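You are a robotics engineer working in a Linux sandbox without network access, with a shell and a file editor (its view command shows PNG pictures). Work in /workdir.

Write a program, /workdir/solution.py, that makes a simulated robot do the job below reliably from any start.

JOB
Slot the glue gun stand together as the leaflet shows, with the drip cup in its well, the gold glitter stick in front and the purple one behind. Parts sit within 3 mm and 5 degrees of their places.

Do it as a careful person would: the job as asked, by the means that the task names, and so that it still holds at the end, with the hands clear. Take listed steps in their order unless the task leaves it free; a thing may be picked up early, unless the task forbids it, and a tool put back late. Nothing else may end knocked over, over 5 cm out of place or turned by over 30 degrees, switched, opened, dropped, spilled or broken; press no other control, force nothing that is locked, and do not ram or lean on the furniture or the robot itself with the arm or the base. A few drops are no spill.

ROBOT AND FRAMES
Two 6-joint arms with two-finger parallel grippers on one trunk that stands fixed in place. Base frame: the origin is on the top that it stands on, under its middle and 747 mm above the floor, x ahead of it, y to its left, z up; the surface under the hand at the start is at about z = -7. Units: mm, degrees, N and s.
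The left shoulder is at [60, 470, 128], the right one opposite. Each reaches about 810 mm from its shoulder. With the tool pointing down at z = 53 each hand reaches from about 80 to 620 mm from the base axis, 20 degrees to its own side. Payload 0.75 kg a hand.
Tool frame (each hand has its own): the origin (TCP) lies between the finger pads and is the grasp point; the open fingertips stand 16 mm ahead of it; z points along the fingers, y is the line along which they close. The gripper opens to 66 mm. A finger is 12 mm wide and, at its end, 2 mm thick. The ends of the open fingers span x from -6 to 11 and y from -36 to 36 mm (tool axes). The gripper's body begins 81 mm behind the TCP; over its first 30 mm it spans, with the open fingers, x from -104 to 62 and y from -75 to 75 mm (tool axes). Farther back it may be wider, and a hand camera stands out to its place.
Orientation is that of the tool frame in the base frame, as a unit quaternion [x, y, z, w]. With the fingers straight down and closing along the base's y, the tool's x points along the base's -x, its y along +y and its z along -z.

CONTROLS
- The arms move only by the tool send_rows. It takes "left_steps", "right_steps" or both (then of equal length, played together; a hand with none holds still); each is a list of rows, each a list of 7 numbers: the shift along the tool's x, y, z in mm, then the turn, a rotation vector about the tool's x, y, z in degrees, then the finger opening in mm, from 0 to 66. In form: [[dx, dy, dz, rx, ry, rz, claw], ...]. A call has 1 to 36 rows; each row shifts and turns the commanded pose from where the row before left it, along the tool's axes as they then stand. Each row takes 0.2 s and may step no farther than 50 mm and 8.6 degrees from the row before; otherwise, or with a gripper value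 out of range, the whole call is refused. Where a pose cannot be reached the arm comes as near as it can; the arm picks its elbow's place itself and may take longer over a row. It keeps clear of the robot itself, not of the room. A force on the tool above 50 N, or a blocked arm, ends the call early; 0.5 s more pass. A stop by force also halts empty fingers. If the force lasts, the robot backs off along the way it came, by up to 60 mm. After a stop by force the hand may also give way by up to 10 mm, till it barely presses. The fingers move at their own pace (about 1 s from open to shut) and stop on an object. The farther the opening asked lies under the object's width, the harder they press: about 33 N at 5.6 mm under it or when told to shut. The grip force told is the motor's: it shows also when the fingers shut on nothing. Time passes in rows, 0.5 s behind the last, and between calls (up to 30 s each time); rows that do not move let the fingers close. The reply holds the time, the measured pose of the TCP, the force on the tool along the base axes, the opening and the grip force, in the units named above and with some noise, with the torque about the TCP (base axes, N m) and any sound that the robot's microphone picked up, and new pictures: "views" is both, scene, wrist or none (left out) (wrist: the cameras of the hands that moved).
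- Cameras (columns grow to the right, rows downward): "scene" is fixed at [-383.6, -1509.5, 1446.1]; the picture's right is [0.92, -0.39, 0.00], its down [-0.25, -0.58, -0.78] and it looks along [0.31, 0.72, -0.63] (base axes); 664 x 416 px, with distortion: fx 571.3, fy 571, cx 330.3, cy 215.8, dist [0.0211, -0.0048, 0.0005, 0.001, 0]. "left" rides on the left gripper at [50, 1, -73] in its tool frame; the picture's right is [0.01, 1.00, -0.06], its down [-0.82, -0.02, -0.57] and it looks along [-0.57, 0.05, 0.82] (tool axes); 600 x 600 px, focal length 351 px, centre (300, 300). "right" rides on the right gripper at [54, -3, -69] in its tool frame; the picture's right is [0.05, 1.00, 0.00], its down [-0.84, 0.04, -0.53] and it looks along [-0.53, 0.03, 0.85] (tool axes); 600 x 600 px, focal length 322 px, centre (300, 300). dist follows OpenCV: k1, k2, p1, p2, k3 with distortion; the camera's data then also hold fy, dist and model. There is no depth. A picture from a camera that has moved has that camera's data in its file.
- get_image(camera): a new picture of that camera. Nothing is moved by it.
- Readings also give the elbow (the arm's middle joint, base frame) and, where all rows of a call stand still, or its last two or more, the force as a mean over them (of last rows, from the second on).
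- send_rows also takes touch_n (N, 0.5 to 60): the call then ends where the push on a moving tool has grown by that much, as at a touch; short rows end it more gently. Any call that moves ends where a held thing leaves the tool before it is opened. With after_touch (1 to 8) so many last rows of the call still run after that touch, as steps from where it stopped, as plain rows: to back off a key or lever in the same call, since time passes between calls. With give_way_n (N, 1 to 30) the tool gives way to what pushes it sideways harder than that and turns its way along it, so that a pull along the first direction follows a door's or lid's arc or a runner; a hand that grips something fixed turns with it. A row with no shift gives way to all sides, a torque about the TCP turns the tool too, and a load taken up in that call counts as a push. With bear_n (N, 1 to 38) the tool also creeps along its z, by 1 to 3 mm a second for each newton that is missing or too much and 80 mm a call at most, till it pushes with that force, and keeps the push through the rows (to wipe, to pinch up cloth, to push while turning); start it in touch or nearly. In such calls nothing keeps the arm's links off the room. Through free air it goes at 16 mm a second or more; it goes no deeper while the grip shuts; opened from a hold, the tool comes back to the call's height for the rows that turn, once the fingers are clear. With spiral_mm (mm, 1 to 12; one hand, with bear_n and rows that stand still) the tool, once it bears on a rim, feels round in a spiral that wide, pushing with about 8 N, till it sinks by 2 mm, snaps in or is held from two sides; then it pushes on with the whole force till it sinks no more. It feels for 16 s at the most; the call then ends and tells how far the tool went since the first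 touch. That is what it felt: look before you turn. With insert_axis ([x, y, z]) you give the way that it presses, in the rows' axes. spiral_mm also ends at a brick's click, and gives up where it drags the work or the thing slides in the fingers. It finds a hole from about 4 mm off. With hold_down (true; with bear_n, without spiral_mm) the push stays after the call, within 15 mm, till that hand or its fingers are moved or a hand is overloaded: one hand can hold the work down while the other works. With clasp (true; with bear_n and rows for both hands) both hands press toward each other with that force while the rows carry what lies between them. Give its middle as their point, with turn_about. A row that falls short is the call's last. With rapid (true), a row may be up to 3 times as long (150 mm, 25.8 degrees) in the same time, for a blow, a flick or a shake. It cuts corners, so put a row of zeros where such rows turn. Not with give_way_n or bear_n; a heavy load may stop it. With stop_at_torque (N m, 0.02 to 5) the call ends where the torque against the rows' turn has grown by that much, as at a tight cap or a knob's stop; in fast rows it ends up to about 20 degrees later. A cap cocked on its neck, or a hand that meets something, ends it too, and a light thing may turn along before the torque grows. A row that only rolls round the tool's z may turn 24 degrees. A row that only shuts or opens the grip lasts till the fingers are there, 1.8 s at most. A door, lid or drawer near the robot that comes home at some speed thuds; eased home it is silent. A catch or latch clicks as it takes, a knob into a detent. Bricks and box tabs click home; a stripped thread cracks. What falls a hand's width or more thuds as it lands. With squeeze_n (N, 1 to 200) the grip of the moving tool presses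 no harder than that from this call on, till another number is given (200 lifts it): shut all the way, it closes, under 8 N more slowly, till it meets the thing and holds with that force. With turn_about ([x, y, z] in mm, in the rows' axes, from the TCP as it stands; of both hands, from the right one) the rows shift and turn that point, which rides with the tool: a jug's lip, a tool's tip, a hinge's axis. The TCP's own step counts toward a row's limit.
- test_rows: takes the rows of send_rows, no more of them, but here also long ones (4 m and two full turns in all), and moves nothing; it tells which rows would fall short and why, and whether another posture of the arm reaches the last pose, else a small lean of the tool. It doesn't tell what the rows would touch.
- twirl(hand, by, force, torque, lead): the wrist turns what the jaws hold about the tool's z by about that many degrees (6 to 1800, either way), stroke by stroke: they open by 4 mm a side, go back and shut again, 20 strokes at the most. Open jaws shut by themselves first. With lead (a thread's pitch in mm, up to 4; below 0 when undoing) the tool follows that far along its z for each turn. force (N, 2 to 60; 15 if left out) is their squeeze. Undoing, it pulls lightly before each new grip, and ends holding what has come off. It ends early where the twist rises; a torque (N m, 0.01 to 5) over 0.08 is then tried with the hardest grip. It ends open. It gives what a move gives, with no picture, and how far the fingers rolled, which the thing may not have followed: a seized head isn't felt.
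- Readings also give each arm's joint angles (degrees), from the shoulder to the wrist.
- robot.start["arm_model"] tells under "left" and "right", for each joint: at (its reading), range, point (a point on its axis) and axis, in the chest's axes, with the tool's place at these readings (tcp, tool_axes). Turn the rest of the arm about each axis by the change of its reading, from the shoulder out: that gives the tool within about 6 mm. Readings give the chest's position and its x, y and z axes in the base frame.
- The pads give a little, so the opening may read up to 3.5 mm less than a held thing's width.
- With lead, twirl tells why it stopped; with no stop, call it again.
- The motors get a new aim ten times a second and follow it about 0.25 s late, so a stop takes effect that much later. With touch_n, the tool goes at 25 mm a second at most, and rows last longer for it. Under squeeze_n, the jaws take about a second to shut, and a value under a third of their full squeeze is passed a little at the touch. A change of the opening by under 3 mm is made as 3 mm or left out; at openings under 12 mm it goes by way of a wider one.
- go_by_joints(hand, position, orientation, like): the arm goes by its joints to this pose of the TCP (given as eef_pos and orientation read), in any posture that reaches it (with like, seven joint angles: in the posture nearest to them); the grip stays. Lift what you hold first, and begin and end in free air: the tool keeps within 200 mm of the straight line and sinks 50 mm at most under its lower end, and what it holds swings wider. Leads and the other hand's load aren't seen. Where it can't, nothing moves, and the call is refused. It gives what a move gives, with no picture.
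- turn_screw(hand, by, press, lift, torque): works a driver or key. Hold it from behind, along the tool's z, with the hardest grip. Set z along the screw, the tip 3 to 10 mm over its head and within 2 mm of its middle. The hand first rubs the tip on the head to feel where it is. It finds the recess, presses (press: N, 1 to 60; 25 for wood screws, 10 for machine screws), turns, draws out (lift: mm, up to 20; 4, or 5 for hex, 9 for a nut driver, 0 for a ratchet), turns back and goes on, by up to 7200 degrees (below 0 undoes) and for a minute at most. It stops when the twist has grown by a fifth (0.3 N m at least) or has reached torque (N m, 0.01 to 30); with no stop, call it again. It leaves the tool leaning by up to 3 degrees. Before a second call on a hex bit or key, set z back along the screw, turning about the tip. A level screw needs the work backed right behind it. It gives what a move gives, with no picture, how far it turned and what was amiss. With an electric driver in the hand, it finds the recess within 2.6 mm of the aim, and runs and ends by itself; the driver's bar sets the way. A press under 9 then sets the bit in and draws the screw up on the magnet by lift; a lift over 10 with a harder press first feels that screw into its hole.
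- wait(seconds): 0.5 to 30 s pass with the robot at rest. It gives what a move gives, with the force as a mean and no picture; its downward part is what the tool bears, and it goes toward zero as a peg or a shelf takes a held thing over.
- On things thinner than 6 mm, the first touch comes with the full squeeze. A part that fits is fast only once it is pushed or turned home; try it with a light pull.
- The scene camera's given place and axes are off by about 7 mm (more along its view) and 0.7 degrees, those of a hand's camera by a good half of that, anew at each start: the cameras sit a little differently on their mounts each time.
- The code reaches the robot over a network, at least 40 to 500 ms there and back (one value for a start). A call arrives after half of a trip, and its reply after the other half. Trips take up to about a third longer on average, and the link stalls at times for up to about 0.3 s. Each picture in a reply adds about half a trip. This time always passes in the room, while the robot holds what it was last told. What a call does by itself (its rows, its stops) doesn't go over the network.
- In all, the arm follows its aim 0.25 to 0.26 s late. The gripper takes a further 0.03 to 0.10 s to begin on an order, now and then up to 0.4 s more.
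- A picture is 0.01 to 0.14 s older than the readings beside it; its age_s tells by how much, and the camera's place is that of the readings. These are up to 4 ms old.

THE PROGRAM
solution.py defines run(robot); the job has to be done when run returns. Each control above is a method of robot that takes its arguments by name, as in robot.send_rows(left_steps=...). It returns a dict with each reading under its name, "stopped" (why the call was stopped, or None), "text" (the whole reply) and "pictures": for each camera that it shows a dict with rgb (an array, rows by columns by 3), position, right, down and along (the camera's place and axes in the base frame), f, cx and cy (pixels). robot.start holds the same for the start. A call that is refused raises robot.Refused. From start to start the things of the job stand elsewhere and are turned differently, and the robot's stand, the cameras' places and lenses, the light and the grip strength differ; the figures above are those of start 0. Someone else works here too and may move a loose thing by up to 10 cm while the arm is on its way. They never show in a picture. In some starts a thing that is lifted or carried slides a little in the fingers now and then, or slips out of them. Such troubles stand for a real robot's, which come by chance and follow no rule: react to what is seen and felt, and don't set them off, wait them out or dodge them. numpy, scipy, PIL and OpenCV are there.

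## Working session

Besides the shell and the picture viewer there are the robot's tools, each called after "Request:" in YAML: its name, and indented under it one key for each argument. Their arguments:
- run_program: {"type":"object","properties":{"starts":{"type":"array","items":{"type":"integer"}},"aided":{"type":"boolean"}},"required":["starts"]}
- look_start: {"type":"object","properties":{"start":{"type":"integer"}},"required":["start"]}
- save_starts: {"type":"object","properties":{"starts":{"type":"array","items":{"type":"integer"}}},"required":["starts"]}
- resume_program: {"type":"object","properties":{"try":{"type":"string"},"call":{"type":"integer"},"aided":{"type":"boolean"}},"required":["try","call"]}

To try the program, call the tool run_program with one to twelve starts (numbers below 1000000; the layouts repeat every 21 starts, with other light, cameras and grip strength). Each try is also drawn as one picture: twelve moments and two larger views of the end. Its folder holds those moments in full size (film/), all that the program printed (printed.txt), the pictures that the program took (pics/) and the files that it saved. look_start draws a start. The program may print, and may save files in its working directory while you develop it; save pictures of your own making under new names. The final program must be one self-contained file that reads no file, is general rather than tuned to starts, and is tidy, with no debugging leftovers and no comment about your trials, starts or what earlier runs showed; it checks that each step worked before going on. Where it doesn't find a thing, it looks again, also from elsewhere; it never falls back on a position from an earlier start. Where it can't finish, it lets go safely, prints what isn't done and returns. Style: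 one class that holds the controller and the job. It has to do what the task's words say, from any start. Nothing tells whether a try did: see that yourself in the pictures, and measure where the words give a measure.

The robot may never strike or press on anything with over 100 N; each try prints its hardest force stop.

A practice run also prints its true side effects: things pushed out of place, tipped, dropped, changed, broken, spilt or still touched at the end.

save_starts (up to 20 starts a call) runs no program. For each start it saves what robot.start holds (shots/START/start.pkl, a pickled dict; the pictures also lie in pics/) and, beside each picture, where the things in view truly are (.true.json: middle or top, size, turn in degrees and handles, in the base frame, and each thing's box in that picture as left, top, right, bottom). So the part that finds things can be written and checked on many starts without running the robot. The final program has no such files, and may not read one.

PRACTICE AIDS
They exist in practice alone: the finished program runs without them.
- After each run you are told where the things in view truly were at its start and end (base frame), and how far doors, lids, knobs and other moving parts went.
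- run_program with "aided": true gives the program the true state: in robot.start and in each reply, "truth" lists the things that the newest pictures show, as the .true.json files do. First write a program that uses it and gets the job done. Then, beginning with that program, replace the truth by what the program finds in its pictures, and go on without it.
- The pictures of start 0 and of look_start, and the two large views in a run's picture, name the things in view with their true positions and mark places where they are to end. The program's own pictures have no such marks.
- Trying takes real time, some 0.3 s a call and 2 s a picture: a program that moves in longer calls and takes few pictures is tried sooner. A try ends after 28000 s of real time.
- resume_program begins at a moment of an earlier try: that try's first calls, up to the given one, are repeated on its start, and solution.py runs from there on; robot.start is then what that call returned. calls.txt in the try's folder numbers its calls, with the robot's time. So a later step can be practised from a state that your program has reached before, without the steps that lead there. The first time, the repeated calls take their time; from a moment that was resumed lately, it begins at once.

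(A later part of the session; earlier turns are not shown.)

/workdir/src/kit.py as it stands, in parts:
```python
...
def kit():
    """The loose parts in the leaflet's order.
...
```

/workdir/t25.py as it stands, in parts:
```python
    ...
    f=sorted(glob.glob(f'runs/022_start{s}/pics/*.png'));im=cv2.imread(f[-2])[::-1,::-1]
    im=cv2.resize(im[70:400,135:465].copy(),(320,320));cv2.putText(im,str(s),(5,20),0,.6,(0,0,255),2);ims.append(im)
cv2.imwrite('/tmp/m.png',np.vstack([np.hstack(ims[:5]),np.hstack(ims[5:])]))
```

```bash
cd /workdir && python - <<'E'
s=open('t25.py').read()
a=s.index('D={');b=s.index('P=kit()')
D='''D={42000:((261,202,414,-262),(303,-28,11,-91),[(281,-47,50,-91),(325,-48,50,-91),(303,-18,60,180),(303,-75,83,179),(304,36,20),(272,-112,56),(332,-113,56)]),
63001:((295,179,422,-268),(325,-41,11,-93),[(304,-59,49,-93),(345,-61,49,-93),(326,-32,58,177),(323,-86,80,177),(330,20,19),(293,-120,54),(350,-123,54)]),
84003:((261,224,426,-233),(309,-2,13,-89),[(288,-22,53,-89),(331,-21,53,-89),(309,8,62,-178),(310,-49,85,-179),(309,62,22),(281,-87,58),(340,-85,58)]),
126005:((271,205,441,-239),(323,-16,11,-88),[(303,-36,49,-88),(345,-35,49,-88),(322,-6,59,2),(325,-62,81,2),(321,46,19),(297,-99,55),(355,-97,55)]),
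147007:((301,180,423,-279),(328,-44,10,-94),[(305,-62,49,-94),(348,-65,49,-94),(329,-35,58,176),(325,-90,81,176),(333,18,19),(293,-125,54),(351,-128,54)]),
168009:((304,177,428,-269),(334,-43,7,-94),[(312,-60,45,-94),(354,-63,45,-94),(335,-34,54,176),(331,-88,76,176),(339,18,16),(301,-121,51),(357,-125,51)]),
189011:((264,181,423,-260),(311,-38,12,-89),[(290,-57,50,-89),(332,-57,50,-89),(311,-29,60,-179),(312,-83,82,-179),(311,24,21),(284,-119,56),(340,-119,56)]),
231012:((271,178,388,-262),(298,-38,10,-94),[(276,-54,47,-94),(317,-57,47,-94),(299,-28,56,176),(295,-82,77,176),(302,22,18),(265,-114,52),(320,-118,52)]),
252013:((282,80,433,-354),(326,-136,10,-89),[(306,-154,48,-89),(347,-154,48,-89),(326,-126,57,-179),(326,-181,79,-180),(326,-75,19),(299,-215,53),(355,-215,53)]),
273014:((280,104,414,-354),(313,-122,16,-93),[(291,-140,55,-93),(334,-142,55,-93),(314,-112,64,-3),(312,-168,87,-3),(317,-58,25),(281,-202,61),(339,-206,61)])}
'''
s=(s[:a]+D+s[b:]).replace('022_','023_').replace('f[-2]','f[-1]').replace('70:400,135:465','210:540,135:465')
open('t26.py','w').write(s)
E
python t26.py; ls runs/023_start126005; for s in 126005 252013; do echo == $s; grep -n -i 'stop\|left the\|thud\|reach' runs/023_start$s/calls.txt | cut -c1-300 | head -5; done; sed -n 20,23p runs/023_start126005/calls.txt | cut -c1-250
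```

```text
42000 size 0.995 mm off [1.8 1.7 0.8 1.3 0.6 0.9 1. ] worst turn 1.0 printed: ''
63001 size 0.947 mm off [1.1 0.7 0.8 0.6 2.2 0.8 1. ] worst turn 0.0 printed: 'the drip cup is not where it was\n'
84003 size 0.990 mm off [0.6 0.6 0.5 0.6 1.4 0.7 0.8] worst turn 1.0 printed: ''
126005 size 0.969 mm off [1.7 1.6 0.9 0.9 1.3 0.7 0.6] worst turn 0.0 printed: 'the right hand was stopped\n'
147007 size 0.968 mm off [0.7 0.6 0.8 0.5 0.8 1.1 0.6] worst turn 0.0 printed: ''
168009 size 0.943 mm off [0.6 0.9 0.6 0.3 1.1 1.  0.7] worst turn 0.0 printed: ''
189011 size 0.955 mm off [1.2 1.1 0.6 0.9 1.4 0.7 1.1] worst turn 0.0 printed: ''
231012 size 0.928 mm off [1.4 1.3 0.9 0.8 1.2 1.  0.9] worst turn 0.0 printed: ''
252013 size 0.936 mm off [1.1 0.4 0.7 1.  1.5 1.1 0.5] worst turn 1.0 printed: 'the left hand was stopped\n'
273014 size 0.972 mm off [0.9 1.1 0.8 1.6 2.  1.8 1.2] worst turn 0.0 printed: ''
calls.txt
film
film.png
pics
printed.txt
solution.py
== 126005
== 252013
20 30.3 s send_rows
21 32.2 s send_rows
22 35.3 s send_rows
23 38.6 s send_rows
```

View /tmp/m.png

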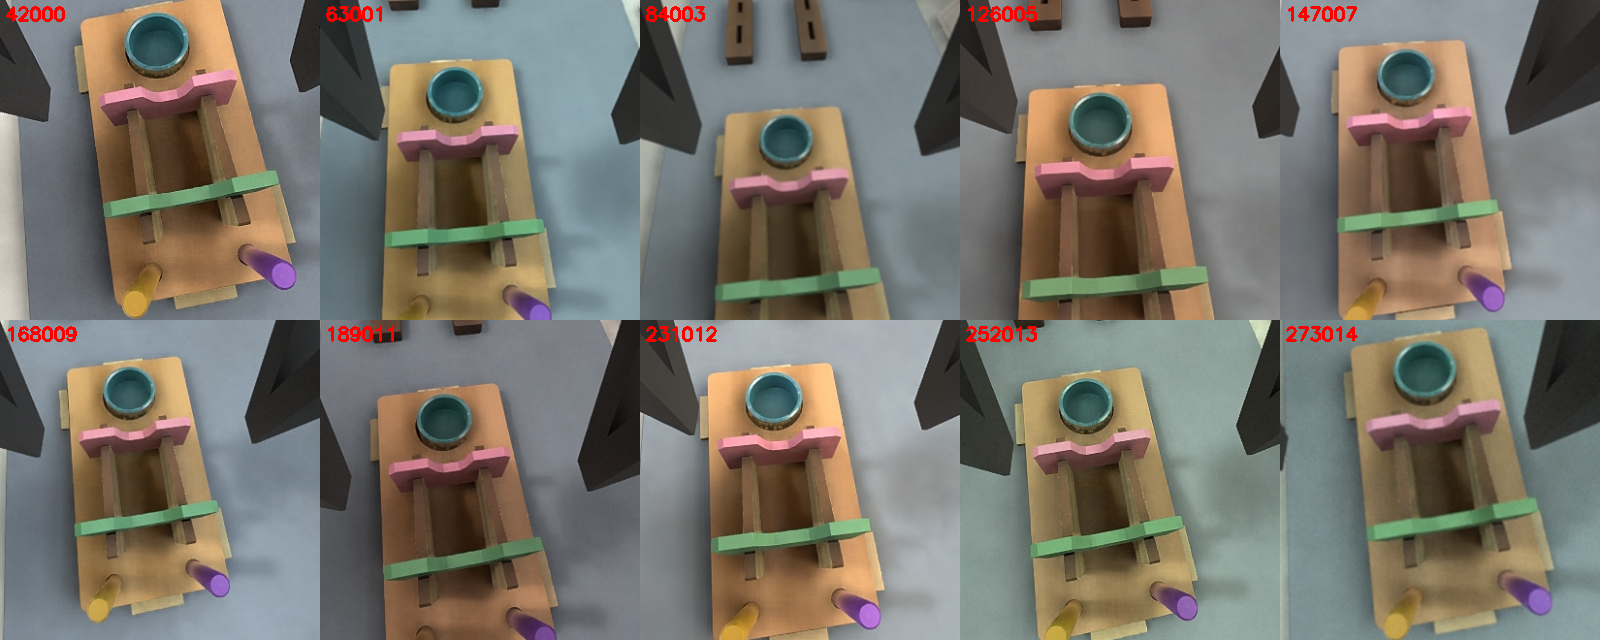

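```bash
cd /workdir && ls runs/023_start126005/pics | head -4; for s in 42000 126005 252013; do echo $s; awk '{printf "%s", ($4=="send_rows"?".":"P")}' runs/023_start$s/calls.txt; echo; done; python - <<'E'
import cv2,glob,numpy as np,os
for s in (126005,252013):
    ims=[]
    for f in sorted(glob.glob(f'runs/023_start{s}/pics/*.png')):
        if 'scene' in f: continue
        im=cv2.resize(cv2.imread(f)[::-1,::-1][90:510,90:510].copy(),(128,128),interpolation=cv2.INTER_AREA);cv2.putText(im,os.path.basename(f)[:5],(2,12),0,.42,(0,0,255),1);ims.append(im)
    while len(ims)%12: ims.append(ims[0]*0)
    cv2.imwrite(f'/tmp/s{s}.png',np.vstack([np.hstack(ims[i:i+12]) for i in range(0,len(ims),12)]))
E
```

```text
000_left.json
000_left.png
000_right.json
000_right.png
42000
..P.P.P.P.PP.P..P......PP..PP.............PP..PP.P..P......PP..PP............PP..PP.P..P......PP..PP...........PP..PP.P..P......PP..PP...........PP..PP.P..P......PP..PP............PP...PP.P..P......PP..PP........PP..PP.P..P......PP..PP........PP...P..P.P.
126005
..P.P.P.P.PP.P..P......PP..PP......PP........PP...PP.P..P......PP..PP............PP..PP.P..P......PP..PP...........PP........PP.P..P.P.PP.P..P......PP..PP............PP..PP.P..P......PP..PP.........PP...PP.P..P......PP..PP........PP..PP.P..P......PP..PP.........PP...P..P.P.
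252013
..P.P.P.P.PP..P..P......PP..PP........PP...PP..P..P......PP..PP.........PP..PP.P..P......PP..PP...........PP..PP.P..P......PP..PP...........PP..PP.P..P..........PP.P..P..P.PP..P..P......PP..PP........PP..PP.P..P......PP..PP........PP...P..P.P.
```

View /tmp/s126005.png

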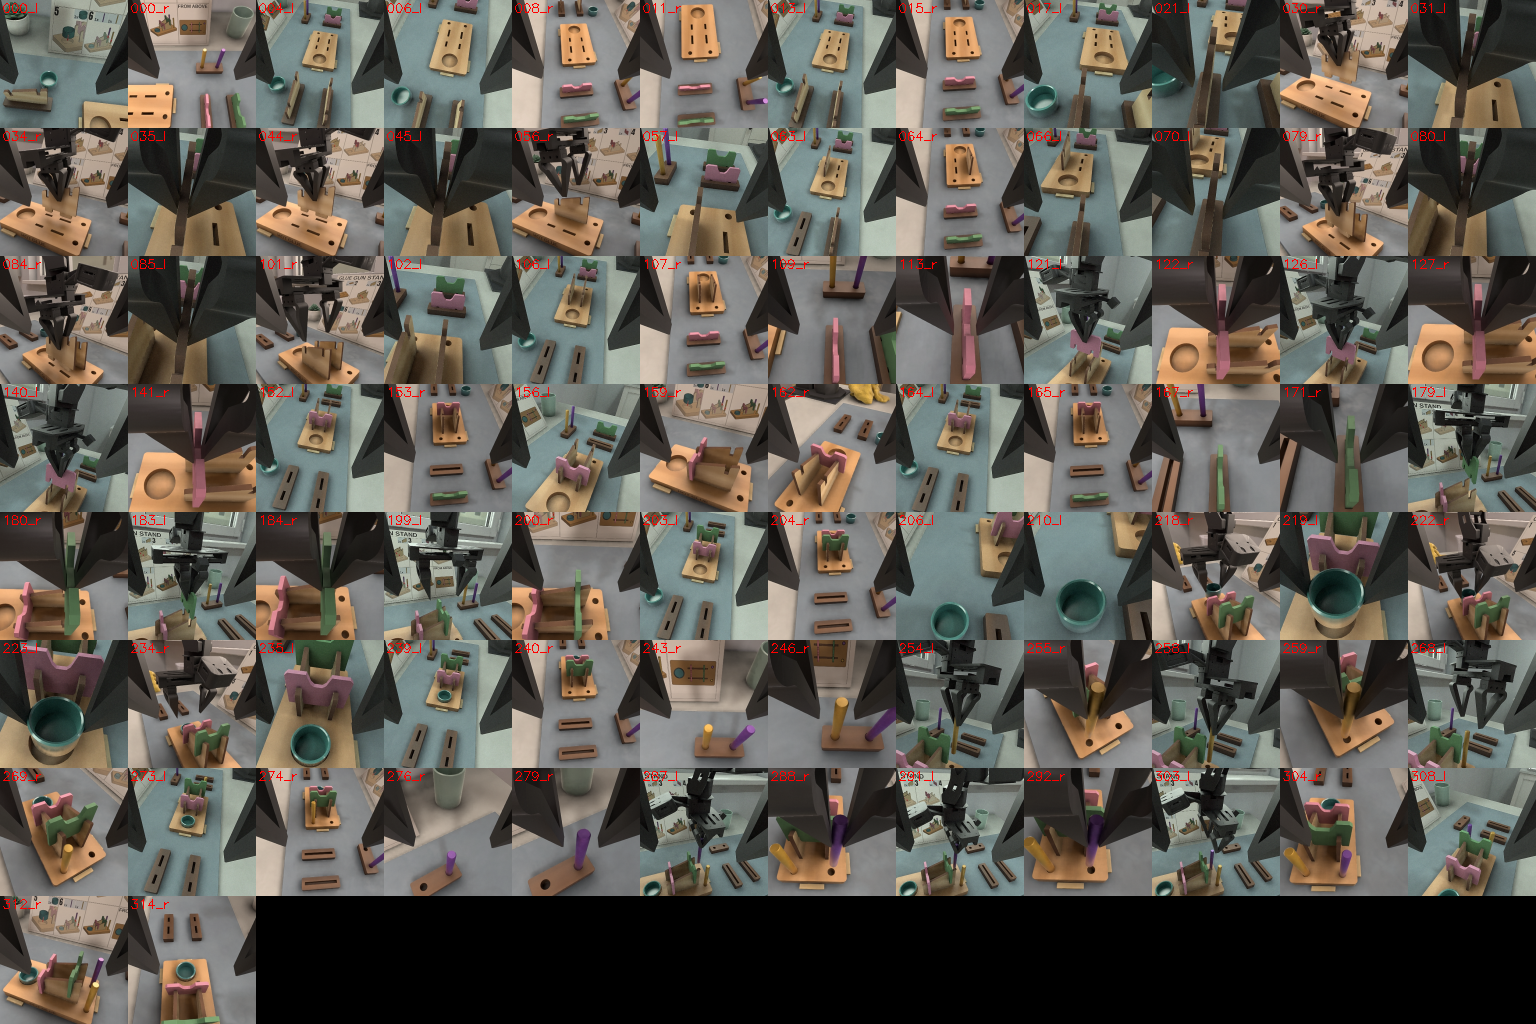

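View /tmp/s252013.png

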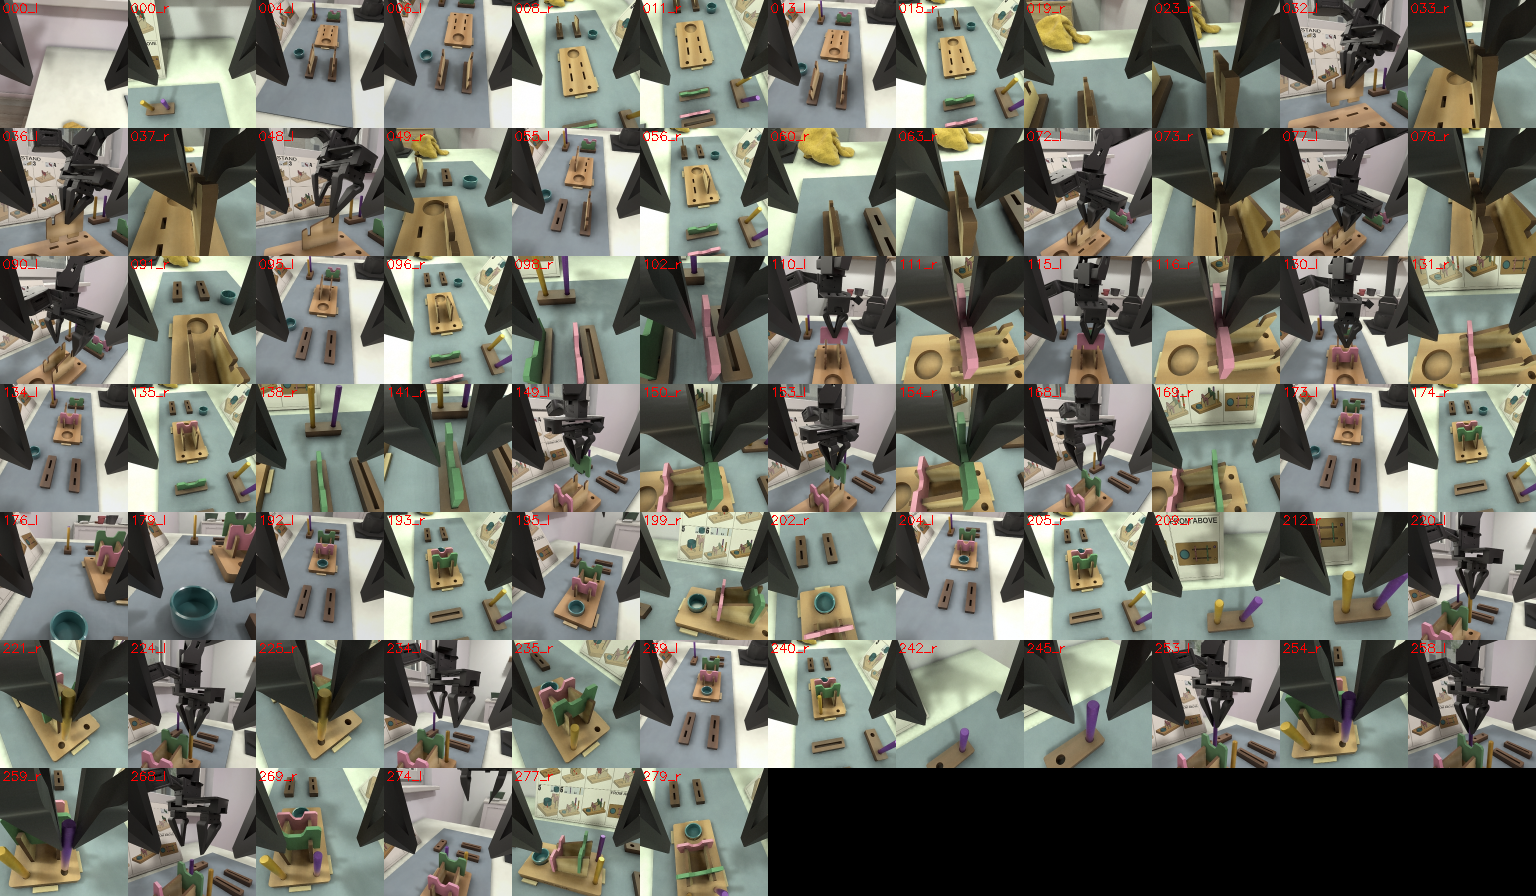

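```bash
cd /workdir && cmp solution.py old/solution_022.py && cat > solution.py <<'E'
def run(robot):
    s = robot.start
    print(s.get("stopped"), "|", s["text"][:200].replace("\n", " "), "| widths", s["left_grip_width"], s["right_grip_width"])
E
sed -n 115,127p runs/023_start126005/calls.txt; echo; sed -n 150,163p runs/023_start252013/calls.txt
```

```text
115 157.1 s send_rows
116 157.2 s get_image
117 157.5 s get_image
118 159.0 s send_rows
119 160.1 s send_rows
120 161.0 s send_rows
121 163.2 s send_rows
122 165.3 s send_rows
123 167.5 s send_rows
124 171.1 s send_rows
125 173.5 s send_rows
126 173.6 s get_image
127 174.0 s get_image

150 216.9 s send_rows
151 217.0 s get_image
152 218.6 s send_rows
153 219.6 s send_rows
154 221.8 s send_rows
155 223.6 s send_rows
156 226.7 s send_rows
157 228.9 s send_rows
158 230.9 s send_rows
159 234.1 s send_rows
160 236.6 s send_rows
161 238.2 s send_rows
162 238.3 s get_image
163 238.6 s get_image
```

Request:
resume_program:
  try: "023_start126005"
  call: 121

```text
start 126005: the program ran to its end; ended at 163 s after 0 calls; force stops 0; side effects: the hand isn't clear of gs rest0; picture: runs/024_start126005/film.png
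truly, at the start (base frame, mm): stand side middle [271.0, 205.0, 48.0], turned -88.0 degrees; stand side middle [354.0, 207.0, 48.0], turned -88.0 degrees; nozzle rest middle [309.0, -201.0, 30.0], turned 2.0 degrees; barrel rest middle [312.0, -273.0, 33.0], turned 2.0 degrees; drip cup middle [414.0, 173.0, 15.0], turned 0.0 degrees; gold glitter stick middle [440.0, -193.0, 54.0], turned 37.0 degrees; purple glitter stick middle [441.0, -239.0, 54.0], turned -136.0 degrees; stand base middle [322.0, -16.0, 11.0], turned -88.0 degrees; glue gun stand project board middle [361.0, -15.0, 6.0], turned -88.0 degrees; glue gun stand leaflet middle [633.0, -8.0, 126.0], turned -87.0 degrees; white-potted succulent middle [621.0, 326.0, 46.0], turned 75.0 degrees; brush pot middle [619.0, -331.0, 41.0], turned -60.0 degrees
truly, at the end (base frame, mm): stand side middle [302.0, -37.0, 49.0], turned -88.0 degrees; stand side middle [345.0, -35.0, 49.0], turned -88.0 degrees; nozzle rest middle [322.0, -7.0, 59.0], turned 2.0 degrees; barrel rest middle [312.0, -274.0, 33.0], turned 2.0 degrees; drip cup middle [414.0, 173.0, 15.0], turned 0.0 degrees; stand base middle [323.0, -16.0, 11.0], turned -88.0 degrees; glue gun stand project board middle [361.0, -15.0, 6.0], turned -88.0 degrees; glue gun stand leaflet middle [633.0, -8.0, 126.0], turned -87.0 degrees; brush pot middle [619.0, -331.0, 41.0], turned -60.0 degrees
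None | t: 163.2 left_eef_pos: [243.3, 157.9, 269.6] left_orientation: [0.517, 0.815, -0.121, 0.231] left_ft_force: [1.0, 0.1, -5.0] left_torque: [-0.22, -0.01, -0.04] left_grip_width: 66.0 left_grip_force: 0 | widths 66.0 0.0
```

Request:
resume_program:
  try: "023_start252013"
  call: 157

```text
start 252013: the program ran to its end; ended at 229 s after 0 calls; force stops 0; side effects: none; picture: runs/025_start252013/film.png
truly, at the start (base frame, mm): stand side middle [282.0, 80.0, 46.0], turned -90.0 degrees; stand side middle [362.0, 80.0, 46.0], turned -90.0 degrees; nozzle rest middle [302.0, -362.0, 25.0], turned 180.0 degrees; barrel rest middle [307.0, -313.0, 32.0], turned -180.0 degrees; drip cup middle [426.0, 25.0, 14.0], turned -12.0 degrees; gold glitter stick middle [433.0, -309.0, 52.0], turned -117.0 degrees; purple glitter stick middle [433.0, -354.0, 52.0], turned 26.0 degrees; yellow t-shirt middle [285.0, 421.0, 28.0], its own corners (two of the hem, then the upper outer ends) [[225.0, 396.0, -5.0], [275.0, 443.0, -5.0], [391.0, 410.0, -5.0], [309.0, 382.0, -6.0]], the middle of its top edge [301.0, 399.0, 70.0], 17% lying open; stand base middle [325.0, -135.0, 10.0], turned -90.0 degrees; glue gun stand project board middle [363.0, -135.0, 6.0], turned -90.0 degrees; glue gun stand leaflet middle [632.0, -125.0, 126.0], turned -89.0 degrees
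truly, at the end (base frame, mm): stand side middle [305.0, -154.0, 48.0], turned -90.0 degrees; stand side middle [346.0, -154.0, 48.0], turned -90.0 degrees; nozzle rest middle [325.0, -126.0, 57.0], turned -180.0 degrees; barrel rest middle [326.0, -181.0, 79.0], turned -180.0 degrees; drip cup middle [325.0, -75.0, 19.0], turned -11.0 degrees; gold glitter stick middle [433.0, -309.0, 52.0], turned -117.0 degrees; purple glitter stick middle [433.0, -354.0, 52.0], turned 26.0 degrees; stand base middle [325.0, -136.0, 10.0], turned -90.0 degrees; glue gun stand project board middle [362.0, -135.0, 6.0], turned -90.0 degrees; glue gun stand leaflet middle [632.0, -125.0, 126.0], turned -89.0 degrees
None | t: 228.9 left_eef_pos: [328.4, -70.0, 70.0] left_orientation: [0.706, 0.693, -0.103, 0.105] left_ft_force: [1.1, -2.2, 0.4] left_torque: [0.07, -0.04, 0.0] left_grip_width: 0.0 left_grip_force: 5.2 le | widths 0.0 66.1
```

```bash
cd /workdir && cp old/solution_022.py solution.py && cmp solution.py runs/023_start126005/solution.py && cmp solution.py runs/022_start20/solution.py && echo "identical to the tested file" && wc -l solution.py && tail -4 solution.py
```

```text
identical to the tested file
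1421 solution.py


def run(robot):
    StandBuilder(robot).build()
```

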